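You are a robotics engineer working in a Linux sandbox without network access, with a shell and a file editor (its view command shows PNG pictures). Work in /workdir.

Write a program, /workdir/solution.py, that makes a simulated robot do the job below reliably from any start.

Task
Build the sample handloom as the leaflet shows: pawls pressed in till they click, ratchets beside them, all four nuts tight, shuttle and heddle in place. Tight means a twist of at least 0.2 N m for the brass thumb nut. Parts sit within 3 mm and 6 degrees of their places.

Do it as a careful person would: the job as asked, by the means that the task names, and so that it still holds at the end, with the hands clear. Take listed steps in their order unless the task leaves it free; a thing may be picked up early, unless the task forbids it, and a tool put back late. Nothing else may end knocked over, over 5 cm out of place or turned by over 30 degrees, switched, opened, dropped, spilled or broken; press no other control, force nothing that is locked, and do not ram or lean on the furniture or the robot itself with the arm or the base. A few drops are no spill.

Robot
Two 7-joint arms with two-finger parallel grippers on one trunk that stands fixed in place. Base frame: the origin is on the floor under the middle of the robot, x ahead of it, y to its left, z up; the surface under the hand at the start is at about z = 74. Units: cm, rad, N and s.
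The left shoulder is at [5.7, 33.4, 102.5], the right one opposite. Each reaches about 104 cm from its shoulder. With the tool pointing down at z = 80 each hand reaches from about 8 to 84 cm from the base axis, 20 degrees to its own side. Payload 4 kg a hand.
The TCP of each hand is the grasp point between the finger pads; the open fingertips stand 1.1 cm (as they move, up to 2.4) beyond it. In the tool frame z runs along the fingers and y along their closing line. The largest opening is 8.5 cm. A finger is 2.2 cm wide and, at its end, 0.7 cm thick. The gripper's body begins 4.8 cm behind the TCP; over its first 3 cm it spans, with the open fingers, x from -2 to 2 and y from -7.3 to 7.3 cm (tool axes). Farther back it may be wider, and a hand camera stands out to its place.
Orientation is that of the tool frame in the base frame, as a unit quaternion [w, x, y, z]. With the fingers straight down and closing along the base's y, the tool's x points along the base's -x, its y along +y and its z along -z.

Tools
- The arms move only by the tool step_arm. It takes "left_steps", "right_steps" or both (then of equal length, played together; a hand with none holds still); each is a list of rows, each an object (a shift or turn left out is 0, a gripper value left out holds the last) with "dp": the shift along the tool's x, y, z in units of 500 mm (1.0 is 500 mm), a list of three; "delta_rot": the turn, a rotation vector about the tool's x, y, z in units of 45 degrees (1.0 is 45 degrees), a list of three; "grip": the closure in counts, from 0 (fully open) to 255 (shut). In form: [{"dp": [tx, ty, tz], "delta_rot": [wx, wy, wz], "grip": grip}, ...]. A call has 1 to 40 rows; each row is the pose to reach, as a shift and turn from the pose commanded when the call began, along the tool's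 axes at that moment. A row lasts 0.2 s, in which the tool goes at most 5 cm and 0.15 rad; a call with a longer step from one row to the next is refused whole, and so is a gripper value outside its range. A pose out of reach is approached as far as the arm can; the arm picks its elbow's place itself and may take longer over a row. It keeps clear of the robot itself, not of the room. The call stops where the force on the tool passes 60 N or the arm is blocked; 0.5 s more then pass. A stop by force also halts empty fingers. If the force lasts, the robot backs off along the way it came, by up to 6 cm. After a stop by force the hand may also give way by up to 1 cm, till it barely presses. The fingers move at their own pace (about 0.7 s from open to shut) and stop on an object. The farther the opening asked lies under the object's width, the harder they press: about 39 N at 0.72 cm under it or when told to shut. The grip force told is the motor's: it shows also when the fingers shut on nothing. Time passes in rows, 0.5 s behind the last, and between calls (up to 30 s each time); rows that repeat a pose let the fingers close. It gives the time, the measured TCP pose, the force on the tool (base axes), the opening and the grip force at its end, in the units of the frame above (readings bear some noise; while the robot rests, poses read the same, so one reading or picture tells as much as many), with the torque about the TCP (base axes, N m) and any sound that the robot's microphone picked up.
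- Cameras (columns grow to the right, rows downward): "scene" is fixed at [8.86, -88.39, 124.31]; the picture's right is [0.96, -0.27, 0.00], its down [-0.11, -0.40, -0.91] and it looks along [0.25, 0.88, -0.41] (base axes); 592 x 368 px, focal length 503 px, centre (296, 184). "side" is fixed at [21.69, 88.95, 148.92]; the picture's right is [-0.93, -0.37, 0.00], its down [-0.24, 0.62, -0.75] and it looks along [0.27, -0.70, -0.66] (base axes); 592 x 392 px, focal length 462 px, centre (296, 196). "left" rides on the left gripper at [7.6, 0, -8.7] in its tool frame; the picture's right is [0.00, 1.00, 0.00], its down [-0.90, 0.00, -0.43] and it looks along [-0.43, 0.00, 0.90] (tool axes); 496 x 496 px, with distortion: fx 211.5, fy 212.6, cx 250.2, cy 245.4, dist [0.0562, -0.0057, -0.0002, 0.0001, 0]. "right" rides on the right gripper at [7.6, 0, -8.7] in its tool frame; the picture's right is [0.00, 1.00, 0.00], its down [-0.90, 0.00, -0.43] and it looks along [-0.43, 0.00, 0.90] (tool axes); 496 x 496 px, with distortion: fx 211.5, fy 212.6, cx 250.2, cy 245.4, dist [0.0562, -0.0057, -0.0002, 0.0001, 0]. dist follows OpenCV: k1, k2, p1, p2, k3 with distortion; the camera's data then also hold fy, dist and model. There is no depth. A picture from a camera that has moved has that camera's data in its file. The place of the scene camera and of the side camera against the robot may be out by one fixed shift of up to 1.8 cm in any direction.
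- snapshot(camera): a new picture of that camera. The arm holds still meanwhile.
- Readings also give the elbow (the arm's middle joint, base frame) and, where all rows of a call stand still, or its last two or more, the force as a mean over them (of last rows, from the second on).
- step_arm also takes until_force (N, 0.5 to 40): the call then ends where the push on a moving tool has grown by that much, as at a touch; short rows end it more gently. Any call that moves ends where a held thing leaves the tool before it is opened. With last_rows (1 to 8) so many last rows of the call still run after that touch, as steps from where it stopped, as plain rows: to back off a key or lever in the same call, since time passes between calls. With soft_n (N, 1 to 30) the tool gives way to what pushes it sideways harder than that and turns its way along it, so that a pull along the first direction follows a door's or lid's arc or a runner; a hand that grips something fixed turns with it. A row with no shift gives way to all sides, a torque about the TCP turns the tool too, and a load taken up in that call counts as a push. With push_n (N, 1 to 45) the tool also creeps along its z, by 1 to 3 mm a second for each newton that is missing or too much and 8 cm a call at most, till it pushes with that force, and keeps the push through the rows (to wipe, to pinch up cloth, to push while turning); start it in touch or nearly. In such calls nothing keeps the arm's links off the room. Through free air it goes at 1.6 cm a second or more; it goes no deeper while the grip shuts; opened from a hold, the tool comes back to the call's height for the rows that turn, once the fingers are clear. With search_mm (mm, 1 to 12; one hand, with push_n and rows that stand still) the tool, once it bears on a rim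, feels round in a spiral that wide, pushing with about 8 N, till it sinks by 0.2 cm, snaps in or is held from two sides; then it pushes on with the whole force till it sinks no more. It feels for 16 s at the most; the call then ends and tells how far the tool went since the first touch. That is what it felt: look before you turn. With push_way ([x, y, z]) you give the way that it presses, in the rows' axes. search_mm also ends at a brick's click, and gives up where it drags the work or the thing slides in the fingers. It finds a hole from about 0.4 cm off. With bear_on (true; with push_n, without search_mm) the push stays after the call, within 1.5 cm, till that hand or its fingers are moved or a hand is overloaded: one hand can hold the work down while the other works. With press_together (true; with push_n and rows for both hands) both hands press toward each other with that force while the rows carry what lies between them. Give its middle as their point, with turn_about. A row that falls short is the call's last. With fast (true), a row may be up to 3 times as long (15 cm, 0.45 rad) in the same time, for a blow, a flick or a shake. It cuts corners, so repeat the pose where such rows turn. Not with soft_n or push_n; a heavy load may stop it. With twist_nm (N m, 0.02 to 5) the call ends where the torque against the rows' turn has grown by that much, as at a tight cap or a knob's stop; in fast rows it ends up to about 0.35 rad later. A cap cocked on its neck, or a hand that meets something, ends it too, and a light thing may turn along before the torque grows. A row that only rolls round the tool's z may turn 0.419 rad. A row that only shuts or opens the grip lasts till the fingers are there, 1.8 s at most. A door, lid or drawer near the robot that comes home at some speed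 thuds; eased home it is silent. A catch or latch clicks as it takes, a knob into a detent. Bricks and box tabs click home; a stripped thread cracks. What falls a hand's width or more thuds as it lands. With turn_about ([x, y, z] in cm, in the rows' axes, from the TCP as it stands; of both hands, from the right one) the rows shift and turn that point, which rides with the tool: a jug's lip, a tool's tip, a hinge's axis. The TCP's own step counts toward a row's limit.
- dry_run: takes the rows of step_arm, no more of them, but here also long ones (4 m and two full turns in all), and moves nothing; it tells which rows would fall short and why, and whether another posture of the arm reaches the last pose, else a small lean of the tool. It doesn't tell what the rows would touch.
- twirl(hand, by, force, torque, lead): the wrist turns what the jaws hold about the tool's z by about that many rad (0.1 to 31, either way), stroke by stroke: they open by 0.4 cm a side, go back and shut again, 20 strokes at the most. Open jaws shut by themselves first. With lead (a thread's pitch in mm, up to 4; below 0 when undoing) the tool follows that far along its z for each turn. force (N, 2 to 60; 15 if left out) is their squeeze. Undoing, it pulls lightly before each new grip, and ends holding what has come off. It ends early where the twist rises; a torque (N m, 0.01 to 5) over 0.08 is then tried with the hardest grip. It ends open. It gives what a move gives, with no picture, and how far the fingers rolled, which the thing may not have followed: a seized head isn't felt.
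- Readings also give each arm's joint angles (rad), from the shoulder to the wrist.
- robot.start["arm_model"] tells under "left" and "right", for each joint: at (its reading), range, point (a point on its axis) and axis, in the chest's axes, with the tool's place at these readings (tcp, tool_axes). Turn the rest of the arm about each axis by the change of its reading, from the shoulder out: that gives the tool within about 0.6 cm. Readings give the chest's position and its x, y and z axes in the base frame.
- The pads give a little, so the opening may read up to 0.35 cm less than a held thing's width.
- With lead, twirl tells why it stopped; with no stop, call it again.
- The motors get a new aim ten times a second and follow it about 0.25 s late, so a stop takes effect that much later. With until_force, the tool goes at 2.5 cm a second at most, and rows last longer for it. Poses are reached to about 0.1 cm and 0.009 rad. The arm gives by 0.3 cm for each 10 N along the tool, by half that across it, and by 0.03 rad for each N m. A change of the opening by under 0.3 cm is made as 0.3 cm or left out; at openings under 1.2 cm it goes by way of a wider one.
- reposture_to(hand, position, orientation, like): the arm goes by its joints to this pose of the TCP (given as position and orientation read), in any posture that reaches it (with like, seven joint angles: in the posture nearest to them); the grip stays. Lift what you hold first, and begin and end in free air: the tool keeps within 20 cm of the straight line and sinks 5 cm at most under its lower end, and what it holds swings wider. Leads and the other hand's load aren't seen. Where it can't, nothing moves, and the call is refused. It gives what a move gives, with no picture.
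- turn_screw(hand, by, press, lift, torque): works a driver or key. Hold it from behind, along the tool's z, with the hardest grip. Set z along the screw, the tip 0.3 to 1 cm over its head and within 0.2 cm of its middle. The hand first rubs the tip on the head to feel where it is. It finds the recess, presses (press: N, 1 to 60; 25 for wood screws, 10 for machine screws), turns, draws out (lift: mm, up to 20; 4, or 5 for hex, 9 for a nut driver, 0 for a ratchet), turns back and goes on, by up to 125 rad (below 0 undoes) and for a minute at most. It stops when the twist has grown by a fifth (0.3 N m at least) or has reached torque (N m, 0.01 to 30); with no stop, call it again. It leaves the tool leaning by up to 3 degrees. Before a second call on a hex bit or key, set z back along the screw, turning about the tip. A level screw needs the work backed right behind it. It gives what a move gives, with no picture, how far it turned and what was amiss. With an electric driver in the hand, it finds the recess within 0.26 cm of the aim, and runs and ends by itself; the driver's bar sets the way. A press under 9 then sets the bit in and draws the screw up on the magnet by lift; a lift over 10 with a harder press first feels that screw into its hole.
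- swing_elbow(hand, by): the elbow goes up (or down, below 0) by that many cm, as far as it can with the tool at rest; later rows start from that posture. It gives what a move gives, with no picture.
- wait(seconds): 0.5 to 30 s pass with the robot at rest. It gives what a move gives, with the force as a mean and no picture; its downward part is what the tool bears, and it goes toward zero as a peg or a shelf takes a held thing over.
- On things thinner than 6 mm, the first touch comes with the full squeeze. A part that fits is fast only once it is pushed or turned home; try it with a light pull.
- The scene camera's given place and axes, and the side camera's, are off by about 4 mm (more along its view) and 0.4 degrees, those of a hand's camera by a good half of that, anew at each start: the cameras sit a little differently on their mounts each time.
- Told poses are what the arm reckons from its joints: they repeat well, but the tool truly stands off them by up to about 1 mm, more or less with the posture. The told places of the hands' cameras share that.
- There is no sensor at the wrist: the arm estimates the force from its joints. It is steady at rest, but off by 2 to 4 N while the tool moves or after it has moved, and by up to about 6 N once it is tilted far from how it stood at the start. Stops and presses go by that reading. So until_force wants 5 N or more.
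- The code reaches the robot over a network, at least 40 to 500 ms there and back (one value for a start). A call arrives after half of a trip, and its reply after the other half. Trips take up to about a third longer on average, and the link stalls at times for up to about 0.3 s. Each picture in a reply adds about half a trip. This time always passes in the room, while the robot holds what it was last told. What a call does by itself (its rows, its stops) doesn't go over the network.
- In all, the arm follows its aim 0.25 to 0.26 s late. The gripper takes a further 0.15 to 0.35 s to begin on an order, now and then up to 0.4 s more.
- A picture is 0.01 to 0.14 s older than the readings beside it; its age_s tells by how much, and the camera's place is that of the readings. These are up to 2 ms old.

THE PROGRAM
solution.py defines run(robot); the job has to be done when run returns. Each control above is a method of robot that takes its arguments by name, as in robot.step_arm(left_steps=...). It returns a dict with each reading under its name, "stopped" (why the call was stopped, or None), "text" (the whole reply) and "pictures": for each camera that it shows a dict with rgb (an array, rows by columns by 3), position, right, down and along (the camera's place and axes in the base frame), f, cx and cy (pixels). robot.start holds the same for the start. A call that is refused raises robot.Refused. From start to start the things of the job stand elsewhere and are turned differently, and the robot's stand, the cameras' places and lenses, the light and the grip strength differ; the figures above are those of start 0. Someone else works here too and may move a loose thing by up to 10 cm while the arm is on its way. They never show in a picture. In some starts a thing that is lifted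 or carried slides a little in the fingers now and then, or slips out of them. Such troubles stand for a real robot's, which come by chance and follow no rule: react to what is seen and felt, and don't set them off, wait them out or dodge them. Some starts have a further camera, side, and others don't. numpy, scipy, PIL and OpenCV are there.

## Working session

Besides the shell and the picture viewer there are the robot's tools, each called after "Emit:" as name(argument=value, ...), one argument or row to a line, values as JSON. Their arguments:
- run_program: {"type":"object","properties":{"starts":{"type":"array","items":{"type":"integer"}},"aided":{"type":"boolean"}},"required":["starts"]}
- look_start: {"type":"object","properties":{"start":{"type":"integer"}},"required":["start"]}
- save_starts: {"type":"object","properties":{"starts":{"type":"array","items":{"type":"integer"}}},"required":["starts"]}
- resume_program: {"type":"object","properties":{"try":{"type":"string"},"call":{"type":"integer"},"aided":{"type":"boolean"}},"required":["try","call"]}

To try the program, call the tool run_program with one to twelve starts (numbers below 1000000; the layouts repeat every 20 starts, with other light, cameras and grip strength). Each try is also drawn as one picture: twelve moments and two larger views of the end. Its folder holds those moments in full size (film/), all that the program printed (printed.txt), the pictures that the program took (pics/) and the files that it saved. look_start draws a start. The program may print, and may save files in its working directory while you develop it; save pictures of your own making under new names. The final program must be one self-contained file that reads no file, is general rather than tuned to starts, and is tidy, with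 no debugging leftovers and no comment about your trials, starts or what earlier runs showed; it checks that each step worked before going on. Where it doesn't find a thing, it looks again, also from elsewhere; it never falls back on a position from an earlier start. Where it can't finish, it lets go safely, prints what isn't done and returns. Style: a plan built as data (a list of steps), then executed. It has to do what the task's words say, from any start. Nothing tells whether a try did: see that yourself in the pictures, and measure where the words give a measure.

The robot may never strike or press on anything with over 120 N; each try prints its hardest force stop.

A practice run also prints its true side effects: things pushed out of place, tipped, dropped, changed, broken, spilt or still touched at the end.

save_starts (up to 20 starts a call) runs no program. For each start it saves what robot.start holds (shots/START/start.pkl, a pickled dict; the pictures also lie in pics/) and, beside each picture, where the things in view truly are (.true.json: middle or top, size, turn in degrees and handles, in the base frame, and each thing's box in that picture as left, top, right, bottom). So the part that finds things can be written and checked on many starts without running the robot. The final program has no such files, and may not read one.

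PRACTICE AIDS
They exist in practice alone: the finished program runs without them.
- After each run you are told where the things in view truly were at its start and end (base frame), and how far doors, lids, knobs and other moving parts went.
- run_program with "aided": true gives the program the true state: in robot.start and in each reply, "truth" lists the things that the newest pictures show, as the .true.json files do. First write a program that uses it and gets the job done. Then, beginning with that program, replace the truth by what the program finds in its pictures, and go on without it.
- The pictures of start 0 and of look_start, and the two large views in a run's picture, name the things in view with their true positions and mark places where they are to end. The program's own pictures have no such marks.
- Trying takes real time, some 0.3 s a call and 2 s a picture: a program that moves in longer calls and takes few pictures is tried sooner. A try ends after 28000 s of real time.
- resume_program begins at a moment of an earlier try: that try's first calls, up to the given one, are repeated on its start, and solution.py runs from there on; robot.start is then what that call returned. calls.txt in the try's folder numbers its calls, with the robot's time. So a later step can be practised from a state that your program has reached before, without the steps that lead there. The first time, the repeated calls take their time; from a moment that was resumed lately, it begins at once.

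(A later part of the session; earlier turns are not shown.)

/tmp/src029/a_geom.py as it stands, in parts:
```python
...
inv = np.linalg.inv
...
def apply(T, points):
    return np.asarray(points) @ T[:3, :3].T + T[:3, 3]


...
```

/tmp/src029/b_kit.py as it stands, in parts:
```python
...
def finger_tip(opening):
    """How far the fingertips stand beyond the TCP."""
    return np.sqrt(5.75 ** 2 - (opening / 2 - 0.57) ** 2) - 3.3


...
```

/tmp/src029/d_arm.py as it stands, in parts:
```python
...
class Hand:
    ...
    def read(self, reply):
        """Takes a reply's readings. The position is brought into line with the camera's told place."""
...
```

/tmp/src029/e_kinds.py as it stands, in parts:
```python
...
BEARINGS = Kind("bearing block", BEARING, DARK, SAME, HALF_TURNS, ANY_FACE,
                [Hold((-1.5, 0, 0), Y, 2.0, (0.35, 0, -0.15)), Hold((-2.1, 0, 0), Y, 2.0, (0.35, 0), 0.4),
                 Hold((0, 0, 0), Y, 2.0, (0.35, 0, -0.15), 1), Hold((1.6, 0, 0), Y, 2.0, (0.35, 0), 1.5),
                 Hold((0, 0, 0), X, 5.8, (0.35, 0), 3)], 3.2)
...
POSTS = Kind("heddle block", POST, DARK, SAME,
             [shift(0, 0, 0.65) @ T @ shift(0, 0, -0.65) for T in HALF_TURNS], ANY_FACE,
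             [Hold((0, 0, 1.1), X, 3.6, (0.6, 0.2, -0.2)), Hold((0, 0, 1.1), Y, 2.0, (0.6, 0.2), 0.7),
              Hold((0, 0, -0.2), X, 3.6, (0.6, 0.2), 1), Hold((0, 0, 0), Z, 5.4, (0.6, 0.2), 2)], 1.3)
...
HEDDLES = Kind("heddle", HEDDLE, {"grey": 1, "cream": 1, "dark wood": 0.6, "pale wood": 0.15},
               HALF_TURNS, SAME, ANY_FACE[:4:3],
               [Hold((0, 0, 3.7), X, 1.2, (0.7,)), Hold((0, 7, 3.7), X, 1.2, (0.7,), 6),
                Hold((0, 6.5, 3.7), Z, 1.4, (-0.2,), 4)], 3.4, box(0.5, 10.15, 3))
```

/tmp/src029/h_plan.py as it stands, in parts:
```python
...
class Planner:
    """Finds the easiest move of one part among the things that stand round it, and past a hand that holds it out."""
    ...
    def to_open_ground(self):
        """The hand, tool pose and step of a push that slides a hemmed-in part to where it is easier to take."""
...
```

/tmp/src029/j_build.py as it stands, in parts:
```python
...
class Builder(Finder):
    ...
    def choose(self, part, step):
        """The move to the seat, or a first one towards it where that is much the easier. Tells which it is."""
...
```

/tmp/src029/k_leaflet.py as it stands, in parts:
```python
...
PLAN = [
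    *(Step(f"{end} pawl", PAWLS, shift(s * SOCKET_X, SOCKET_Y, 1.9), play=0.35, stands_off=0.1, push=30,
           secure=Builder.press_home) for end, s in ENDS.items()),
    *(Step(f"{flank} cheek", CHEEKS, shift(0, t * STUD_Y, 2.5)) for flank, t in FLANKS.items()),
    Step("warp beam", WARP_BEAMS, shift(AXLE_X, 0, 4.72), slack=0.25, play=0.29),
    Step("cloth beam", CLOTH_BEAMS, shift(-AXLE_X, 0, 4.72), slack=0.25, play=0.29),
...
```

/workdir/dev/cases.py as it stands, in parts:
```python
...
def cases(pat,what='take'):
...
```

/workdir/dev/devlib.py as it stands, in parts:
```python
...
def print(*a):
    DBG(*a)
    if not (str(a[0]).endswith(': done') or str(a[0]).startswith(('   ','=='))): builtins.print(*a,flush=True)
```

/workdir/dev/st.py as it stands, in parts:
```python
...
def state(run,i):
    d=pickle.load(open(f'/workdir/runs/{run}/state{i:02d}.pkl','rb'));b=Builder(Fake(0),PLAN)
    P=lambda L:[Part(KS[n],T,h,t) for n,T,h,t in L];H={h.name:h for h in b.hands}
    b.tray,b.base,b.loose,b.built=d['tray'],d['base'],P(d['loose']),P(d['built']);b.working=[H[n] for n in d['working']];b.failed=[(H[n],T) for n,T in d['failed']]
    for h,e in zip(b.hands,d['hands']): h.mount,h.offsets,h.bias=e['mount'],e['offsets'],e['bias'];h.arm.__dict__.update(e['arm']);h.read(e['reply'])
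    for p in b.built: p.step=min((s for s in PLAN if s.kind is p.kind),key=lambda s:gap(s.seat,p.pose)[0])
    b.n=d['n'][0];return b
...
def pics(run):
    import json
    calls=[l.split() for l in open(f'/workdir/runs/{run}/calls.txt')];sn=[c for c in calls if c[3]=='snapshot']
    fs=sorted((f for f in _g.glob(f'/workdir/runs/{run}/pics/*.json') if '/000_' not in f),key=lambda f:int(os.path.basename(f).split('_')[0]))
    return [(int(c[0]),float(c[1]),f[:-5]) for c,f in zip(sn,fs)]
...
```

```bash
cd /workdir; cat src/i_look.py src/k_leaflet.py; cat dev/cases.py dev/t_choice.py dev/t_sim.py
```

```text
# ---------------------------------------------------------------- keeping track of things

# Where to look for the base, as tool positions; then where each hand looks over the tray, and for what.
OVERVIEWS = (((42, -12), (58, -12), (54, 6), (42, 10)), ((34, -26), (50, -28), (62, -2), (34, 0)))
SWEEPS = {"right": ((-15, -12), (-10, -28), (-12, -43), (2, -43), (14, -43), (8, -26)),
          "left": ((-17, 19), (-17, 36), (-4, 42), (-3, 20), (12, 22), (16, 40), (4, 34))}
GROUPS = {"right": ([CLOTH_BEAMS], [WARP_BEAMS], [SHUTTLES], [PAWLS] * 2, [NUTS] * 4),
          "left": ([HEDDLES], [CHEEKS] * 2, [BEARINGS] * 4 + [POSTS] * 2)}


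class Finder(Bench):
    """Finds the base and the parts with the hands' cameras."""

    def find_base(self):
        hand, views = self.hands[1], []
        self.call_on(hand)
        for spots in OVERVIEWS:
            for x, y in spots:
                self.travel(hand, shift(x, y, 101) @ turn(Z, -20) @ DOWN, WIDE)
                views.append(hand.look())
            for _, fit in hunt([BASES], views, ((20, -45, TABLE_Z + BOARD_THICK), (90, 40, BASE_Z + 0.1)), Solids()):
                if fit.support > SURE:
                    self.base = at_height(levelled(BASES, fit.pose)[0], BASE_Z)
                    self.tray = self.base.copy()
                    return
        raise Trouble("the base is not to be seen")

    def calibrate(self, hand, first):
        """Measures the hand's camera against the base, and brings the hand's reckoning into line with it."""
        views, middle = [], self.base[:3, 3]
        for attempt in range(2):
            for yaw in (0, 60, 120, 170):
                near = at_height(shift(middle), 95) @ turn(Z, hand.side * (yaw + 30 * attempt)) @ DOWN
                views.append(self.look_at(hand, middle, 30, apart_from=views, near=near, slant=22))
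            seen = fit_mount(views, BASE, self.base, Solids(), 0.05)
            DBG('calibrated', hand.name, ypr(seen), ypr(hand.mount), rate_pose(views, BASE, seen).support)  #dbg
            if rate_pose(views, BASE, seen).support > SURE:
                if first:
                    self.base = at_height(levelled(BASES, seen)[0], BASE_Z)
                    self.tray = self.base.copy()
                hand.correct(self.base[:3, 3] - seen[:3, 3], views)
                return views
            views, hand.mount[:] = [], np.eye(4)
        raise Trouble(f"the {hand.name} camera does not show the base clearly")

    def region(self, kind, middle, half):
        """The lowest and highest corner of the space round a point in which a part may lie."""
        corners = apply(self.tray, [(x, y, 0) for x in (-23, 28) for y in (-58, 56)])
        low, high = np.maximum(corners.min(0), middle - half), np.minimum(corners.max(0), middle + half)
        on_loom = bool(self.built) and norm((middle - self.base[:3, 3])[:2]) < 25
        height = 8 + 3.5 * (kind is HEDDLES) + on_loom * (3.5 if kind.small else 6)
        return (*low[:2], TABLE_Z), (*high[:2], TABLE_Z + height)

    def yellow_things(self):
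        """The known things that have the colour of brass."""
        loose, built = (union(part.solids() for part in parts if part.kind is NUTS)
                        for parts in (self.loose, self.built))
        return YELLOW_RAG.moved(self.tray) + loose + built.moved(self.base)

    def sweep(self, hand, slant, offset=0):
        spots = apply(self.tray, [(x + offset, y, -1) for x, y in SWEEPS[hand.name]])
        return [self.look_at(hand, spot, 28, slant=slant) for spot in spots]

    def collect(self, wanted, views, middle, half, likely=None):
        """Adds the parts found to the loose ones, and strikes them off the wanted kinds.

        A likely pose of the first kind is tried before the space round the middle is searched.
        """
        kind, solids, found = wanted[0], self.solids(), []
        guesses = [] if likely is None else [likely]
        if kind is HEDDLES:
            guesses.append(self.tray @ HEDDLE_IN_RACK)
        for T in guesses:
            fit = settle(kind, clearest(views, kind.shape, T, solids), [T], solids.near(T[:3, 3], 30))
            if fit.support > SURE + 0.07 * kind.small and believable(kind, fit, solids):
                found = [(kind, fit)]
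                break
        alike = self.yellow_things() if kind is NUTS else Solids()
        for kind, fit in found or hunt(wanted, views, self.region(kind, middle, half), solids, alike):
            self.loose.append(Part(kind, kind.tidied(fit.pose)))
            wanted.remove(kind)
            DBG('found', kind.name, ypr(self.loose[-1].pose), fit.support)  #dbg

    def search_tray(self, groups):
        """Looks over the whole tray from new sides till the groups of parts are all found."""
        for slant, offset in ((22, -3), (12, 4)):
            if any(groups):
                views = []
                for hand in self.hands:
                    views += self.sweep(hand, slant, offset)
                    spots = apply(self.base, [(13, 8 * hand.side, 0), (-5, 4 * hand.side, 0)])
                    views += [self.look_at(hand, spot, 28) for spot in spots]
                for wanted in filter(None, groups):
                    self.collect(wanted, views, self.tray[:3, 3], 60)

    def survey(self):
        self.find_base()
        groups = []
        for hand in self.hands[::-1]:
            views = self.calibrate(hand, first=not groups) + self.sweep(hand, 8)
            for wanted in map(list, GROUPS[hand.name]):
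                self.collect(wanted, views, apply(self.tray, (0, 30 * hand.side, 0)), np.array((30, 28, 0)))
                groups.append(wanted)
        self.search_tray(groups)
        for kind in sum(groups, []):
            if not kind.small:
                raise Lost(f"the {kind.name} is not to be found")

    def survey_again(self):
        """Finds all loose parts afresh. One that does not show is still taken to be where it was."""
        known, kinds = self.loose, [part.kind for part in self.loose]
        views = [view for hand in self.hands for view in self.sweep(hand, 15, 2)]
        self.loose = []
        for group in sum(GROUPS.values(), ()):
            wanted = [kind for kind in kinds if kind in group]
            if wanted:
                self.collect(wanted, views, self.tray[:3, 3], 60)
            for kind in wanted:
                found = [part.pose for part in self.loose if part.kind is kind]
                self.loose.append(max((part for part in known if part.kind is kind),
                                      key=lambda part: min((gap(part.pose, T)[0] for T in found), default=0)))

    def look_closely(self, hand, kind, T, views, slant, **options):
        """Adds a picture of a part from a new side."""
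        views.append(self.look_at(hand, T[:3, 3], 20 if kind.small else 25, apart_from=views, slant=slant,
                                  broadside=T[:3, :3] @ kind.shape.long_axis, **options))

    def measure(self, hand, part, near, views):
        """Fits a loose part from pictures taken close by. Returns whether it is about where it was."""
        kind, middle, others = part.kind, part.pose[:3, 3], self.solids(part)
        for slant in (25, 22, 30):
            self.look_closely(hand, kind, part.pose, views, slant, near=near, sight=others)
            if len(views) > 1:
                fit = settle(kind, views, [part.pose], others.near(middle, 30))
                DBG('examined', kind.name, ypr(kind.tidied(fit.pose)), fit.support, len(views))  #dbg
                moved = gap(fit.pose, part.pose)[0]
                needed = SURE if len(views) > 2 and moved < 0.7 else 0.63
                if fit.support > needed and moved < 2.5 and believable(kind, fit, others):
                    part.pose = kind.tidied(fit.pose)
                    return True
        return False

    def examine(self, hand, part, near):
        """Measures a loose part. Returns the pictures, or None if it had to be sought elsewhere."""
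        kind, middle, views = part.kind, part.pose[:3, 3].copy(), []
        if self.measure(hand, part, near, views):
            return views
        self.loose.remove(part)
        wanted = [kind]
        self.collect(wanted, views, middle, 6 + kind.shape.size)
        if not wanted and gap(self.loose[-1].pose, part.pose)[0] < 2.5:
            part.pose, self.loose[-1] = self.loose[-1].pose, part
            return views
        print(f"A {kind.name} is no longer where it was.")
        self.seek(wanted, hand, middle)
        return None

    def seek(self, wanted, hand, middle, likely=None):
        """Looks for a missing part round where it was, and then all over the tray."""
        if wanted:
            spots = [middle * (1, 1, 0) + Z * BASE_Z + 7 * T[:3, 0] for T in turns(Z, 90)]
            views = [self.look_at(hand, spot, 29, slant=12) for spot in spots]
            self.collect(wanted, views, middle, 14 + wanted[0].shape.size, likely)
        self.search_tray([wanted])
        if wanted:
            raise Lost(f"a {wanted[0].name} is not to be found")

    def follow_loom(self, views, in_front=Solids()):
        """Follows the loom, which slides easily on the felt. Returns whether it is still near where it was."""
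        loom, others = self.loom(), self.solids(with_loom=False) + in_front
        jolts = [shift(0.8 * T[:3, 0]) for T in turns(Z, 60)] + [turn(Z, 3 * s) for s in SIDES]
        best = Fit(self.base, 0, 0)
        for jolt in SAME + jolts:
            fit = fit_pose(views, loom, self.base @ jolt, others, ON_BASE_LEVEL, (8, 5, 4, 3, 2, 2))
            best = best_of((best, fit))
            if best.support > 0.6:
                break
        DBG('  base', ypr(best.pose)[:4], 'by', ypr(inv(self.base) @ best.pose)[[0, 1, 3]], best.support, best.count)  #dbg
        if best.support > 0.45:
            self.base = at_height(levelled(BASES, best.pose)[0], BASE_Z)
        return best.support > 0.45

    def find_loom(self):
        """Fits the loom afresh from farther off. Returns the pictures."""
        hand, views = self.nearest_hand(self.base[:3, 3]), []
        for count in (3, 6):
            while len(views) < count:
                views.append(self.look_at(hand, self.base[:3, 3], 31, apart_from=views[-2:]))
            if self.follow_loom(views):
                return views
            whole = replace(BASES, shape=self.loom(), materials={name: 1 for name in MATERIALS if name != "felt"})
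            low, high = self.region(BASES, self.base[:3, 3], 28)
            for _, fit in hunt([whole], views, (low, (*high[:2], BASE_Z + 0.1)), self.solids(with_loom=False)):
                self.base = at_height(levelled(BASES, fit.pose)[0], BASE_Z)
            if self.follow_loom(views):
                return views
        raise Trouble("the loom is not to be found")

    def shown_in(self, part, seat, play, tied):
        """Whether pictures that are tied to the loom show a part in a seat, and the right way round."""
        kind, others = part.kind, self.solids(part).moved(inv(self.base))
        amiss = {POSTS: [turn(Z, 180)], BEARINGS: [turn(Z, 180)], NUTS: [turn(X, 180)],
                 SHUTTLES: [shift(0.3 * s, 0, 0.25 * seat[2, 2]) @ turn(Y, -10 * s * seat[2, 2]) for s in SIDES]}
        fit = max((fit_pose(tied, kind.shape, seat @ change, others, leeway(3, 0.2), (5, 4, 3, 2, 2))
                   for change in kind.shape.slides() + amiss.get(kind, [])), key=Fit.worth)
        if part in self.loose:
            part.pose = kind.tidied(self.base @ fit.pose)
        distance, angle = gap(seat, fit.pose)
        DBG('  confirm', kind.name, ypr(fit.pose @ inv(seat))[3:], fit.pose[:3, 3] - seat[:3, 3], fit.support, fit.count)  #dbg
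        return fit.support > 0.47 and distance < play and angle < {NUTS: 15, SHUTTLES: 5.5}.get(kind, 3.7)

    def lies_in(self, part, seat, play):
        """Whether a part lies in a seat of the loom, by pictures from several sides."""
        hand, views, tied = self.hand, [self.hand.look()], []
        for slant in (38, 30, 42, None):
            if self.follow_loom(views[-1:]):
                tied.append(views[-1].moved(inv(self.base)))
            if len(tied) > 1 and self.shown_in(part, seat, play, tied):
                return True
            if slant:
                self.look_closely(hand, part.kind, self.base @ seat, views, slant, sight=self.solids(part))
        return False


# ---------------------------------------------------------------- the leaflet

ENDS, FLANKS = {"back": 1, "front": -1}, {"left": 1, "right": -1}


def facing(s):
    return turn(Z, 0 if s > 0 else 180)


PLAN = [
    *(Step(f"{end} pawl", PAWLS, shift(s * SOCKET_X, SOCKET_Y, 1.9), play=0.35, stands_off=0.1, push=30,
           secure=Builder.press_home) for end, s in ENDS.items()),
    *(Step(f"{flank} cheek", CHEEKS, shift(0, t * STUD_Y, 2.5)) for flank, t in FLANKS.items()),
    Step("warp beam", WARP_BEAMS, shift(AXLE_X, 0, 4.72), slack=0.25, play=0.29),
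    Step("cloth beam", CLOTH_BEAMS, shift(-AXLE_X, 0, 4.72), slack=0.25, play=0.29),
    *(Step(f"{end} {flank} bearing block", BEARINGS, shift(s * (STUD_X + BEARING_HOLE), t * STUD_Y, 5.7) @ facing(s),
           slack=0.7, swivel=(-BEARING_HOLE, 0, 0)) for flank, t in FLANKS.items() for end, s in ENDS.items()),
    *(Step(f"{end} {flank} nut", NUTS, shift(s * STUD_X, t * STUD_Y, 7.2), play=0.35, stands_off=0.62,
           secure=Builder.tighten) for flank, t in FLANKS.items() for end, s in ENDS.items()),
    *(Step(f"{flank} heddle block", POSTS, shift(0, t * STUD_Y, 6.44) @ facing(t)) for flank, t in FLANKS.items()),
    Step("shuttle", SHUTTLES, shift(SHUTTLE_X, 0, 4.75), slack=0.25),
    Step("heddle", HEDDLES, shift(0, 0, 10.2), edge_first=True),
]


def run(robot):
    builder = Builder(robot, PLAN)
    try:
        builder.survey()
        builder.draw_base_near()
        while builder.to_do:
            builder.install(builder.to_do[0])
            DBG('time', builder.hand.reply['time_s'], 'cpu', time.process_time(), 'MB', resource.getrusage(0).ru_maxrss // 1024)  #dbg
            if not builder.to_do:
                builder.audit()
    except (Trouble, Unfinished, ValueError) as reason:
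        print(f"Stopped: {reason}. Not done: {', '.join(step.name for step in builder.to_do) or 'the last check'}.")
    try:
        builder.stand_clear()
    except Trouble as reason:
        print(f"The hands are not clear: {reason}.")
exec(open('/workdir/dev/st.py').read())
import re
def pose_of(a): 
    T=shift(a[:3]);T[:3,:3]=Rotation.from_euler('ZYX',a[3:6],degrees=True).as_matrix();return T
def cases(pat,what='take'):
    "yields run, state no, kind, view numbers (since the move before), pose"
    for d in sorted(_g.glob('/workdir/runs/'+pat)):
        f=d+'/log.txt' if os.path.exists(d+'/log.txt') else d+'/printed.txt';R=d.split('/')[-1];i=None;vs=[]
        for l in open(f):
            if l.startswith('== state'): i=int(l[8:10]);vs=[]
            elif l.startswith('    [v'): vs.append(int(l[6:9]))
            elif l.startswith('examined'): kind=KS[l[9:l.index('[')-1]]
            elif l.startswith('  '+what) and i is not None:
                yield R,i,kind,list(vs),pose_of(np.array(l[l.index('[')+1:l.index(']')].split(),float))
exec(open('/workdir/dev/st.py').read())
# the choice made at saved states: t_choice.py PATTERN i j ...
for d in sorted(_g.glob('/workdir/runs/'+sys.argv[1])):
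    R=d.split('/')[-1];out=[]
    for i in map(int,sys.argv[2:]):
        b=state(R,i);step=PLAN[i];p=b.next_part(step);m,direct=b.choose(p,step)
        if m.hand is None: out.append('NONE');continue
        h=m.grasp.hold;bite=finger_tip(h.width)-apply(inv(m.grasp.tool),h.point)[2]
        out.append('%s%s%.1f(%s w%.0f b%.2f l%d)'%(m.hand.name[0],'' if direct else '*',m.cost,'' if p.kind is step.kind else p.kind.name,h.width,bite,tilt_of(-(m.start@m.approach)[:3,2])))
    print(R[-3:],' '.join(out),flush=True)
exec(open('/workdir/dev/dbg.py').read());exec(open('/workdir/dev/gt.py').read());exec(open('/workdir/dev/fake.py').read())
def brief(r): return ''
KN={'bearing':BEARINGS,'post':POSTS,'cheek':CHEEKS,'nut':NUTS,'pawl':PAWLS,'heddle':HEDDLES,'shuttle':SHUTTLES,'cloth':CLOTH_BEAMS,'warp':WARP_BEAMS,'green':CLOTH_BEAMS,'cream':WARP_BEAMS}
def fit_pose(views,shape,guess,*a,**k): return Fit(guess,0.8,100)
def rate_pose(views,shape,T,*a): return Fit(T,0.8,100)
def settle(kind,views,g,*a): return Fit(g[0],0.8,100)
def fit_mount(v,s,T,*a): return T
def traced(v,s,*a): return s
def believable(*a): return True
def clearest(v,*a): return v
class S2(Sim):
    def gripped(s,n,w):
        s.h[n]['w']=w if w>0 or not s.want else s.want
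    want=0
    def step_arm(s,**k):
        r=Sim.step_arm(s,**k)
        if 'push_n' in k: r['text']='heard: snap'
        return r
    def twirl(s,hand,**k):
        s.t+=160;r=s.reply();r['text']='rose to the torque';r['fingers rolled']=38;return r
def _lower(s,goal,*a): s.hand.move(s.tool_for(goal),0.3);return True
Builder.lower=_lower
_mv=Hand.move
def mv(s,T,step_cm=4.0,**o): return _mv(s,shift(0,0,1)@T if o.get('until_force')==7 and step_cm==0.15 else T,step_cm,**o)
Hand.move=mv
FLAT='-flat' in sys.argv;sys.argv=[a for a in sys.argv if a!='-flat']
if FLAT: PLAN[:]=[s for s in PLAN if not s.kind.small or s.kind is POSTS]
_inst=Builder.install
def inst(s,step):
    if FLAT and step.kind in (CHEEKS,HEDDLES):
        p=min((p for p in s.loose if p.kind is step.kind),key=lambda p:p.pose[1,3]);sol=s.solids(p).floors(False)
        for _ in range(3000):
            T=shift(p.pose[0,3]+rng.normal(0,3),p.pose[1,3]+rng.normal(0,5),74.8+(1 if p.kind is CHEEKS else 0.6))@turn(Z,rng.normal(0,15)+90*(p.kind is HEDDLES)+180*rng.integers(2))@p.kind.rests[1]
            if sol.room(apply(T,p.kind.shape.skin))>0.05: p.pose=T;p.handled=True;log.append('<flat %s>'%ypr(T)[[0,1,3]].round());break
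    return _inst(s,step)
Builder.install=inst
V='-v' in sys.argv
for k in [int(a) for a in sys.argv[1:] if a!='-v'] or range(20):
    t0=time.process_time();R=S2(k);G=gt(k)
    C=np.mean([T[:3,3] for n,_,T,_ in G if n=='pawl'],0)+(17,9.8,0);B=shift(C[0],C[1],BASE_Z)
    P=[]
    for n,sh,T,tl in G:
        if any(m==n and norm(T[:3,3]-U[:3,3])<0.5 for m,U in P): continue
        if n=='post' and tl>60: T=T@turn(X,90)
        P.append((n,T))
    nuts=[T for n,T in P if n=='nut'];rng=np.random.default_rng(k)
    while sum(n=='nut' for n,_ in P)<4:
        T=shift(C[0]+rng.uniform(-18,10),C[1]+rng.uniform(-43,-38),75.6)
        if all(norm(T[:3,3]-U[:3,3])>3.5 for n,U in P): P.append(('nut',T))
    def hunt(wanted,views,region,solids,alike=None):
        if wanted[0] is BASES: return [(BASES,Fit(B,0.8,100))]
        return [(KN[n],Fit(T,0.8,100)) for n,T in P if KN[n] in wanted][:len(wanted)]
    log=[]
    def DBG(*a):
        if a[0]=='move':
            log.append('%s:%s%s%.1f'%(''.join(w[0] for w in a[1].split()),a[2][0].upper(),'' if a[3] else '*',a[4]))
            if V: print(a)
        if a[0]=='shift base': log.append('shift%s %.1f'%(a[1][:2].round(1),a[2]));R.want=5.5
    _take=Builder.__dict__.get('_take',Builder.close_on);Builder._take=_take
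    def take(s,part,move,views): R.want=move.grasp.hold.width;return _take(s,part,move,views)
    Builder.close_on=take
    import io,contextlib;o=io.StringIO()
    with contextlib.redirect_stdout(sys.stdout if V else o): run(R)
    print(k,C[:2].round(1),'t%.0f cpu%.0f'%(R.t,time.process_time()-t0),R.n,' '.join(log),[l for l in o.getvalue().split('\n') if l and not l.endswith('done')][:4],flush=True)
```

```bash
cd /workdir; ls runs | tail -15; R=runs/029_start211; cat $R/printed.txt | cut -c1-220 | head -60; wc -l $R/calls.txt; cat dev/st.py; cat dev/show.sh; cat dev/dbg.py
```

```text
028_start188
028_start190
028_start193
029_start202
029_start204
029_start205
029_start206
029_start208
029_start211
029_start214
029_start215
029_start216
029_start217
029_start218
029_start219
back pawl: done
front pawl: done
left cheek: done
right cheek: done
warp beam: done
cloth beam: done
back left bearing block: done
front left bearing block: done
back right bearing block: done
front right bearing block: the bearing block is not squarely between the fingers
front right bearing block: no hand can take the bearing block as it lies
front right bearing block: no hand can take the bearing block as it lies
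front right bearing block: the bearing block is not squarely between the fingers
front right bearing block: the bearing block is no longer where it was
front right bearing block: the bearing block is no longer where it was
front right bearing block: no hand can take the bearing block as it lies
front right bearing block: the bearing block is not squarely between the fingers
front right bearing block: the bearing block is not squarely between the fingers
Stopped: the front right bearing block could not be put in. Not done: front right bearing block, back left nut, front left nut, back right nut, front right nut, left heddle block, right heddle block, shuttle, heddle.
626 runs/029_start211/calls.txt
exec(open('/workdir/dev/dbg.py').read())
KS={k.name:k for k in (BASES,PAWLS,CHEEKS,CLOTH_BEAMS,WARP_BEAMS,BEARINGS,NUTS,POSTS,SHUTTLES,HEDDLES)}
def state(run,i):
    d=pickle.load(open(f'/workdir/runs/{run}/state{i:02d}.pkl','rb'));b=Builder(Fake(0),PLAN)
    P=lambda L:[Part(KS[n],T,h,t) for n,T,h,t in L];H={h.name:h for h in b.hands}
    b.tray,b.base,b.loose,b.built=d['tray'],d['base'],P(d['loose']),P(d['built']);b.working=[H[n] for n in d['working']];b.failed=[(H[n],T) for n,T in d['failed']]
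    for h,e in zip(b.hands,d['hands']): h.mount,h.offsets,h.bias=e['mount'],e['offsets'],e['bias'];h.arm.__dict__.update(e['arm']);h.read(e['reply'])
    for p in b.built: p.step=min((s for s in PLAN if s.kind is p.kind),key=lambda s:gap(s.seat,p.pose)[0])
    b.n=d['n'][0];return b
def V(run,n): return load(f'/workdir/runs/{run}/v{n:03d}')
def pics(run):
    import json
    calls=[l.split() for l in open(f'/workdir/runs/{run}/calls.txt')];sn=[c for c in calls if c[3]=='snapshot']
    fs=sorted((f for f in _g.glob(f'/workdir/runs/{run}/pics/*.json') if '/000_' not in f),key=lambda f:int(os.path.basename(f).split('_')[0]))
    return [(int(c[0]),float(c[1]),f[:-5]) for c,f in zip(sn,fs)]
def P(run,i):
    import json
    c,t,f=pics(run)[i];d=json.load(open(f+'.json'));d['rgb']=cv2.imread(f+'.png')[...,::-1].copy();v=View(d);v.tag='%d c%d %.0fs'%(i,c,t);return v
def tagged(v,sc=0.9,**k):
    im=raw(v,sc,**k).copy();cv2.putText(im,v.tag,(4,16),0,0.55,(0,255,255),2);return im
show () 
{ 
    awk "/== state$2/,/== state$3/" runs/*$1/log.txt | sed 's/^    \[\(v[0-9]*\) c[0-9]*\]/\1/' | grep -v '^  ref\|^  bottom\|^time' | cut -c1-${4:-170} | awk '/^v[0-9]+$/{if(!p)printf "%s-",$0; p=$0; next} {if(p)printf "%s ",p; p=""; print}'
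}
import glob as _g, pickle, sys, os, time, resource
for _f in sorted(_g.glob(os.environ.get('SRC','/workdir/src')+'/[a-y]_*.py')): exec(compile(open(_f).read(),_f,'exec'))
np.set_printoptions(precision=3,suppress=True,linewidth=170)
CAMT=frame([7.6,0,-8.7],[-0.9022,0,-0.4313],[-0.4313,0,0.9022])
def oldview(f,mount=None,opening=8.52):
    pic=pickle.load(open(f+'.pkl','rb'))['pic']; v=View(pic,mount)
    v.blockers=(gripper(opening)).moved(v.told@inv(CAMT)); v.name=f.split('/')[-1]; return v
def draw(view,items,others=Solids(),sc=3,crop=True,size=None,reach=2):
    im=cv2.resize(view.rgb[...,::-1],None,fx=sc,fy=sc,interpolation=cv2.INTER_CUBIC); allp=[]
    for shape,T in items:
        e=match_edges(view,shape,T,others,reach); allp.append(view.project(apply(T,shape.skin)))
        for p,m,s in zip(e.pixels,e.misses,e.strengths):
            c=(0,255,0) if s*np.exp(-0.5*(m/0.8)**2)>0.5 else (255,255,0)
            cv2.circle(im,tuple(np.round(((p+0.5)*sc-0.5)*16).astype(int)),14,c,-1,cv2.LINE_AA,4)
    if crop and allp:
        a=np.concatenate(allp); lo=np.clip(a.min(0)-12,0,480);hi=np.clip(a.max(0)+12,16,496)
        im=im[int(lo[1]*sc):int(hi[1]*sc),int(lo[0]*sc):int(hi[0]*sc)]
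    im=cv2.rotate(im,cv2.ROTATE_180)
    if size:
        k=size/max(im.shape[:2]); im=cv2.resize(im,None,fx=k,fy=k,interpolation=cv2.INTER_AREA if k<1 else cv2.INTER_CUBIC)
    return im
def sheet(name,ims,W=1800):
    rows=[];cur=[]
    for im in ims:
        im=im[:,:W]
        if sum(i.shape[1] for i in cur)+im.shape[1]>W: rows.append(cur);cur=[]
        cur.append(im)
    rows.append(cur);out=[]
    for r in rows:
        h=max(i.shape[0] for i in r); a=np.hstack([cv2.copyMakeBorder(i,0,h-len(i),0,0,0) for i in r]); out.append(a)
    w=max(a.shape[1] for a in out)
    cv2.imwrite('/workdir/v/'+name+'.png',np.vstack([cv2.copyMakeBorder(a,0,0,0,w-a.shape[1],0) for a in out]))
def lines(views,shape,T,others=Solids(),reach=3,minn=8,thr=0.05):
    "per straight model edge: how far it should move (part frame)"
    G={}
    for v in views:
        e=match_edges(v,shape,T,others,reach); P=apply(inv(T),e.points);S=e.slopes@T[:3,:3]
        for p,s,m,w in zip(P,S,e.misses,e.strengths):
            a=np.argmin(abs(s)); 
            if abs(s[a])>0.02*norm(s) or w<0.5 or (shape.solids.is_rod.any() and shape.solids[shape.solids.is_rod].distance(p)[0]<0.01): continue
            k=('xyz'[a],)+tuple(np.round(np.delete(p,a),2)+0.0); G.setdefault(k,[]).append((*np.delete(s,a),m))
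    for k in sorted(G):
        A=np.array(G[k])
        if len(A)<minn: continue
        w=np.ones(len(A))
        for _ in range(10):
            N=(A[:,:2].T*w)@A[:,:2]+np.eye(2)*20;x=np.linalg.solve(N,(A[:,:2].T*w)@A[:,2]);r=A[:,2]-A[:,:2]@x;w=1/(1+(r/0.5)**2)
        if (abs(x)>thr).any(): print(k[0],np.array(k[1:]),'->',(np.array(k[1:])+x).round(2),'n',len(A),'sd',np.sqrt(np.diag(inv(N))).round(2),'r %.2f'%np.median(abs(r)))
def ypr(T): return np.r_[T[:3,3],Rotation.from_matrix(T[:3,:3]).as_euler('ZYX',degrees=True)].round(2)
PIC=dict(f=211.5,fy=212.6,cx=250.2,cy=245.4,dist=(0.0562,-0.0057))
def load(f):
    d=pickle.load(open(f if f.endswith('.pkl') else f+'.pkl','rb')); T=d['told']
    v=View(dict(PIC,rgb=cv2.imdecode(d['rgb'],1),position=T[:3,3],down=T[:3,1],along=T[:3,2]),d['mount'],Solids(*d['blockers'])); v.d=d; return v
def raw(v,sc=1.2,c=None,r=None):
    im=v.rgb[...,::-1]
    if c is not None:
        u=np.round(v.project(np.array(c,float))).astype(int); im=cv2.copyMakeBorder(im,r,r,r,r,0)[u[1]:u[1]+2*r,u[0]:u[0]+2*r]
    return cv2.rotate(cv2.resize(im,None,fx=sc,fy=sc,interpolation=cv2.INTER_CUBIC),cv2.ROTATE_180)
def ortho(view,o,u,v,nu,nv,S=40,g=1):
    a=(np.arange(int(nu*S))+0.5)/S-nu/2;b=nv/2-(np.arange(int(nv*S))+0.5)/S
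    A,B=np.meshgrid(a,b);W=np.array(o,float)+A[...,None]*np.array(u,float)+B[...,None]*np.array(v,float)
    uv=view.project(W).astype(np.float32)
    im=cv2.remap(view.rgb,uv[...,0],uv[...,1],cv2.INTER_CUBIC)[...,::-1].copy()
    ks=[k for k in range(-int(nu/2),int(nu/2)+1) if k%g==0];js=[k for k in range(-int(nv/2),int(nv/2)+1) if k%g==0]
    for k in ks:
        x=int((k+nu/2)*S); cv2.putText(im,str(k),(x-6,12),0,0.35,(0,255,255),1)
        for j in js: y=int((nv/2-j)*S); im[max(y-1,0):y+1,max(x-1,0):x+1]=(0,255,0)
    for j in js: cv2.putText(im,str(j),(2,int((nv/2-j)*S)+4),0,0.35,(0,255,255),1)
    return im
def DBG(*a): pass
class Fake:
    def __init__(s,k): s.start=pickle.load(open(f'/workdir/shots/{k}/start.pkl','rb'))
```

```bash
cd /workdir; R=runs/029_start211; cat > /tmp/a.py <<'E'
exec(open('/workdir/dev/cases.py').read())
R='029_start211'
L=pics(R)
print(len(L))
for i,(c,t,f) in enumerate(L):
    if 85<i<135: print(i,c,t,os.path.basename(f),end=' | ')
E
python3 /tmp/a.py; echo; awk '$1>=330 && $1<=395' $R/calls.txt | cut -c1-170
```

```text
175
86 304 573.1 345_left | 87 309 584.9 351_left | 88 317 599.2 359_left | 89 319 601.7 361_left | 90 322 611.0 364_left | 91 326 615.5 368_left | 92 330 622.3 373_left | 93 339 644.5 382_right | 94 341 646.7 384_right | 95 343 649.5 387_right | 96 347 669.0 391_left | 97 350 672.6 394_left | 98 362 710.8 407_right | 99 364 713.0 409_right | 100 366 715.1 411_right | 101 371 731.3 417_left | 102 373 734.0 419_left | 103 387 776.4 434_right | 104 389 778.4 436_right | 105 391 781.3 438_right | 106 396 796.2 443_left | 107 399 799.6 446_left | 108 401 801.9 448_left | 109 403 804.5 451_left | 110 405 806.7 453_left | 111 407 809.0 455_left | 112 409 811.3 457_left | 113 413 823.5 461_right | 114 415 825.7 463_right | 115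 417 827.6 465_right | 116 419 830.4 467_right | 117 421 832.2 469_right | 118 423 835.5 471_right | 119 427 860.5 476_left | 120 429 863.2 478_left | 121 431 866.0 480_left | 122 435 871.7 484_left | 123 438 875.2 487_left | 124 447 891.2 496_left | 125 449 893.9 498_left | 126 453 901.0 503_left | 127 464 924.9 514_right | 128 466 927.0 516_right | 129 468 929.9 518_right | 130 473 953.1 524_left | 131 477 959.7 528_left | 132 480 965.1 531_left | 133 483 985.7 534_left | 134 489 1000.6 540_right | 
330 622.3 s snapshot
331 623.3 s step_arm
332 625.8 s step_arm
333 628.2 s step_arm
334 630.1 s step_arm
335 631.2 s step_arm
336 632.8 s step_arm
337 636.8 s step_arm
338 644.4 s step_arm
339 644.5 s snapshot
340 646.5 s step_arm
341 646.7 s snapshot
342 649.4 s step_arm
343 649.5 s snapshot
344 661.9 s step_arm
345 667.9 s step_arm
346 668.8 s step_arm
347 669.0 s snapshot
348 670.1 s step_arm
349 672.4 s step_arm
350 672.6 s snapshot
351 686.2 s step_arm
352 687.5 s step_arm
353 690.2 s step_arm
354 692.5 s step_arm
355 693.4 s step_arm
356 694.7 s step_arm
357 696.2 s step_arm
358 697.3 s step_arm
359 698.4 s step_arm
360 703.9 s step_arm
361 710.6 s step_arm
362 710.8 s snapshot
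363 712.8 s step_arm
364 713.0 s snapshot
365 714.9 s step_arm
366 715.1 s snapshot
367 724.5 s step_arm
368 725.4 s step_arm
369 730.2 s step_arm
370 731.1 s step_arm
371 731.3 s snapshot
372 733.8 s step_arm
373 734.0 s snapshot
374 746.0 s step_arm
375 751.1 s step_arm
376 752.4 s step_arm
377 755.1 s step_arm
378 757.3 s step_arm
379 758.2 s step_arm
380 759.5 s step_arm
381 761.0 s step_arm
382 762.1 s step_arm
383 763.2 s step_arm
384 768.5 s step_arm
385 769.4 s step_arm
386 776.2 s step_arm
387 776.4 s snapshot
388 778.2 s step_arm
389 778.4 s snapshot
390 781.1 s step_arm
391 781.3 s snapshot
392 789.3 s step_arm
393 790.2 s step_arm
394 795.1 s step_arm
395 796.0 s step_arm
```

```bash
cd /workdir; cat > /tmp/a.py <<'E'
exec(open('/workdir/dev/cases.py').read())
for R,i in (('025_start151',9),('025_start151',8),('020_start51',9)):
    try: b=state(R,i)
    except Exception as e: print(R,e);continue
    print(R,i)
    for p in b.loose:
        if p.kind in (BEARINGS,POSTS,HEDDLES): print('  ',p.kind.name,ypr(inv(b.tray)@p.pose),p.handled,p.troubles)
    step=PLAN[i]
    for p in b.loose:
        if p.kind is BEARINGS:
            m,d=b.choose(p,step);h=m.grasp.hold
            print('  move',m.cost,d,m.hand.name,h.width,h.point,m.opening,ypr(inv(b.tray)@m.start@m.approach),finger_tip(h.width)-apply(inv(m.grasp.tool),h.point)[2])
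            hand,tool,st=Planner(b,p).to_open_ground()
            print('  shove',hand and hand.name,tool is not None and ypr(inv(b.tray)@tool),st)
E
OMP_NUM_THREADS=1 python3 -W ignore /tmp/a.py; source dev/show.sh; show 025_start151 09 10 200; sed -n 1,219p src/d_arm.py | sed -n 120,219p
```

```text
025_start151 9
   heddle [-0.03 28.19  2.74 90.12  0.12  0.03] False 0
   bearing block [   3.04   33.1    -0.94 -179.85    0.01    0.  ] False 0
   heddle block [   5.16   40.79    1.06 -141.18   -0.01    0.02] False 0
   heddle block [ 9.97 33.7   1.24 -0.05  0.01 -0.01] False 0
  move 5.7061219733213955 True left 5.8 (0, 0, 0) 7.199999999999999 [   2.82   33.1     1.    -89.85   -0.   -169.99] 0.0
  shove left [  0.67  37.32   1.15  30.02   0.   160.  ] [ 1.5   -2.598  0.   ]
025_start151 8
   heddle [-0.03 28.19  2.74 90.12  0.12  0.03] False 0
   bearing block [   3.04   33.1    -0.94 -179.85    0.01    0.  ] False 0
   heddle block [   5.16   40.79    1.06 -141.18   -0.01    0.02] False 0
   heddle block [ 9.97 33.7   1.24 -0.05  0.01 -0.01] False 0
   bearing block [-20.75  20.85  -0.89 145.28   0.01   0.  ] False 0
  move 6.396529449943628 True left 5.8 (0, 0, 0) 7.199999999999999 [   2.82   33.1     1.    -89.85   -0.   -169.99] 0.0
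  shove left [  0.67  37.32   1.15  30.02   0.   160.  ] [ 1.5   -2.598  0.   ]
  move 3.0756005238799116 True left 2.0 (-2.1, 0, 0) 3.4 [ -18.51   19.3     1.46  145.28  -14.99 -180.  ] 4.440892098500626e-16
  shove left [-24.62  19.98   1.07 -97.07  18.75 158.83] [3. 0. 0.]
020_start51 9
   bearing block [-20.57  21.14  -1.25 -34.5   -0.   -90.  ] False 0
   heddle block [   5.24   40.79    1.05 -140.64    0.02    0.02] False 0
   heddle block [10.02 33.65  1.26  0.35 -0.01  0.01] False 0
  move 30.624070810019525 False left 5.8 (0, 0, 0) 7.199999999999999 [-20.01  21.95   0.44  55.5   30.   180.  ] 0.0
  shove left [ -23.94   22.93    1.15   59.93    0.   -160.  ] [ 4.33 -2.5   0.  ]
== state09 at call 352
v103-v104 examined bearing block [47.38 30.46 75.42 179.84 0 0] 0.79 2
move front right bearing block left True 5.60 [47.16 30.46 77.65 -90.16 0 -170] [34.96 -14.46 84.36 -91.19 0 -180] (0 0 0) 7.20
v105-v105   take left [47.37 30.47 75.46 179.76 0 0] by [0.01 -0.01 0.04 -0.08 0 0] 0.60 0.24 70
front right bearing block: the bearing block is no longer where it was
v106-v108   base [44.19 -3.09 76.4 -1.26] by [0 0.06 -0.07] 0.73 2826
  confirm bearing block [0.01 -0.08 0.17] [-0.06 -0.06 -0.04] 0.71 62
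  confirm bearing block [0.13 -0.96 0.49] [0.08 -0.04 0] 0.78 275
  confirm bearing block [0.04 0.32 -0.15] [-0.06 0 -0.07] 0.73 269
v109-v110 examined bearing block [47.82 30.92 77.24 145.63 0.85 177.77] 0.06 2
v111-v111 examined bearing block [49.78 30.35 76.59 -149.84 -11.28 162.75] 0.17 3
found bearing block [42.84 35.17 75.42 171.1 0.6 2.94] 0.80
A bearing block is no longer where it was.
v112-v113 examined bearing block [42.88 35.17 75.39 171.24 0.01 0] 0.84 2
move front right bearing block left True 2.69 [44.95 34.85 77.83 -8.76 -0.01 180] [37.04 -14.43 84.53 -1.26 0 180] (-2.10 0 0) 2.80
v114-v114   take left [42.87 35.19 75.42 171.24 0.01 0] by [0.01 -0.02 0.03 0.01 0 0] 0.84 0.85 76
  held 2.01 [0.12 0.03 -0.06 -0.27 0.1 0.12] [-0.4 -0.2 0.1]
v115-v116   in hand ([0 0 0] 0.66) 48
  base [44.19 -3.09 76.4 -1.15] by [-0.01 -0.01 0.11] 0.73 586
  lowered [0.03 -0.01 1.4] [0 -0.4 1.4]
  pushed [0.03 -0.02 1.4]
  searched [-0.01 0.05 -0.08] he left tool went since the first touch: [-0.09, 0.11, -1.45] | stopped in row 3 (left hand): it sank and bears again, or is held from two sides; the commanded pose is no
v117-v117   base [44.21 -3.11 76.4 -1.26] by [0.03 -0.02 -0.11] 0.71 547
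v118-v118   base [44.17 -3.11 76.4 -1.22] by [-0.04 0 0.04] 0.69 430
  confirm bearing block [0.85 -0.33 -1.85] [0.06 -0 -0.04] 0.78 166
front right bearing block: done
== state10 at call 410
        self.arm = Kinematics(start["arm_model"][name], chest, self.side)
        self.mount = np.eye(4)
        self.offsets, self.bias, self.clicked = [np.zeros(3)], np.zeros(3), False
        self.read(start)

    def read(self, reply):
        """Takes a reply's readings. The position is brought into line with the camera's told place."""
        w, x, y, z = reply[self.name + "_orientation"]
        self.told = shift(reply[self.name + "_position"]) @ spin(Rotation.from_quat([x, y, z, w]).as_rotvec())
        self.pose = shift(np.median(self.offsets[-12:], axis=0) + self.bias) @ self.told
        self.joints = np.array(reply[self.name + "_joint angles"])
        self.opening = reply[self.name + "_grip_width"]
        self.force = np.array(reply[self.name + "_wrist_force"])
        self.clicked |= any(sound in reply.get("text", "").partition("heard")[2] for sound in ("snap", "click"))
        self.reply = reply

    def look(self):
        view = View(self.robot.snapshot(camera=self.name)["pictures"][self.name], self.mount)
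        self.offsets.append((view.told @ inv(CAMERA) - self.told)[:3, 3])
        view.told[:3, 3] += self.bias
        self.pose = view.told @ inv(CAMERA)
        view.blockers = gripper(self.opening).moved(self.pose)
        return view

    def solids(self):
        """The hand and the forearm as they stand."""
        wrist, elbow = apply(self.pose, WRIST_POINT), np.array(self.reply[self.name + "_elbow"])
        forearm = rod(Z, (0, norm(elbow - wrist)), 6).moved(frame(wrist, self.pose[:3, 2], elbow - wrist))
        return (gripper(self.opening) + WRIST).moved(self.pose) + forearm

    def correct(self, step, views):
        """Shifts this arm's reckoning of the room, also in the pictures that it has taken."""
        self.bias = self.bias + step
        for T in [self.pose] + [view.told for view in views]:
            T[:3, 3] += step

    def call(self, control, **arguments):
        try:
            self.read(getattr(self.robot, control)(**arguments))
        except self.robot.Refused as refusal:
            raise Trouble(f"the {self.name} arm refuses a move ({refusal})") from refusal
        return self.reply

    def play(self, poses, opening=None, **options):
        """Takes the tool through the poses, one a row. Returns why it was stopped, or None."""
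        for first in range(0, len(poses), 40):
            rows = [{"dp": list(apply(inv(self.pose), T[:3, 3]) / 50),
                     "delta_rot": list(rotvec_between(self.pose, T) / (np.pi / 4))} for T in poses[first:first + 40]]
            if opening is not None:
                rows[0]["grip"] = int(np.clip(round(255 * (1 - opening / WIDE)), 0, 255))
            self.call("step_arm", **{self.name + "_steps": rows}, **options)
            if self.reply["stopped"] or gap(self.pose, poses[first:first + 40][-1])[0] > 0.8:
                return self.reply["stopped"] or "fell short"
        return None

    def move(self, T, step_cm=4.0, **options):
        return self.play(between(self.pose, T, step_cm), **options)

    def lift(self, rise):
        return self.move(shift(0, 0, rise) @ self.pose, 1.0)

    def draw_back(self, distance):
        return self.move(self.pose @ shift(0, 0, -distance), 1.5)

    def stay(self, rows=1, opening=None, **options):
        return self.play([self.pose] * rows, opening, **options)

    def grip(self, opening):
        self.stay(1, opening)

    def press(self, force, rows=5, **options):
        """Pushes straight down with a force, whichever way the tool points."""
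        self.stay(rows, push_n=force, push_way=list(-self.pose[2, :3]), **options)

    def reposture(self, T, joints):
        x, y, z, w = Rotation.from_matrix(T[:3, :3]).as_quat()
        self.call("reposture_to", hand=self.name, position=list(T[:3, 3]), orientation=[w, x, y, z], like=list(joints))

    def crossing(self, start, goal, joints):
        """A path round the shoulder to the goal, turning the way that the wrist allows."""
        hub = self.arm.shoulder[:2]
        a, b = (complex(*(T[:2, 3] - hub)) for T in (start, goal))
        sweep = np.angle(b / a)
        change = goal[:3, :3] @ start[:3, :3].T
        yaw = np.arctan2(change[1, 0] - change[0, 1], change[0, 0] + change[1, 1])
        by_joints = -self.side * (joints - self.joints)[[0, 2, 4, 6]] @ (1, -0.7, 0.7, 1)
        yaw += 2 * np.pi * round((by_joints - yaw) / (2 * np.pi))
        lean, final = (spin(lean_of(T)) for T in (start, goal))
        level, aim = inv(lean) @ start, inv(final) @ goal
        rest = (spin(-yaw * Z) @ aim @ inv(level))[:2, 0]
        yaw += np.arctan2(rest[1], rest[0])
        length = np.hypot(abs(abs(b) - abs(a)) + abs(sweep) * max(abs(a), abs(b)), goal[2, 3] - start[2, 3])
        count = int(max(length / 4, (abs(yaw) + norm(rotvec_between(lean, final))) / 0.13)) + 1
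        path = []
        for share in np.arange(1, count + 1) / count:
            T = blend(lean, final, share) @ spin(share * yaw * Z) @ level
            point = (abs(a) + share * (abs(b) - abs(a))) * np.exp(1j * (np.angle(a) + share * sweep))
            T[:3, 3] = hub[0] + point.real, hub[1] + point.imag, start[2, 3] + share * (goal[2, 3] - start[2, 3])
            path.append(T)
        return path
```

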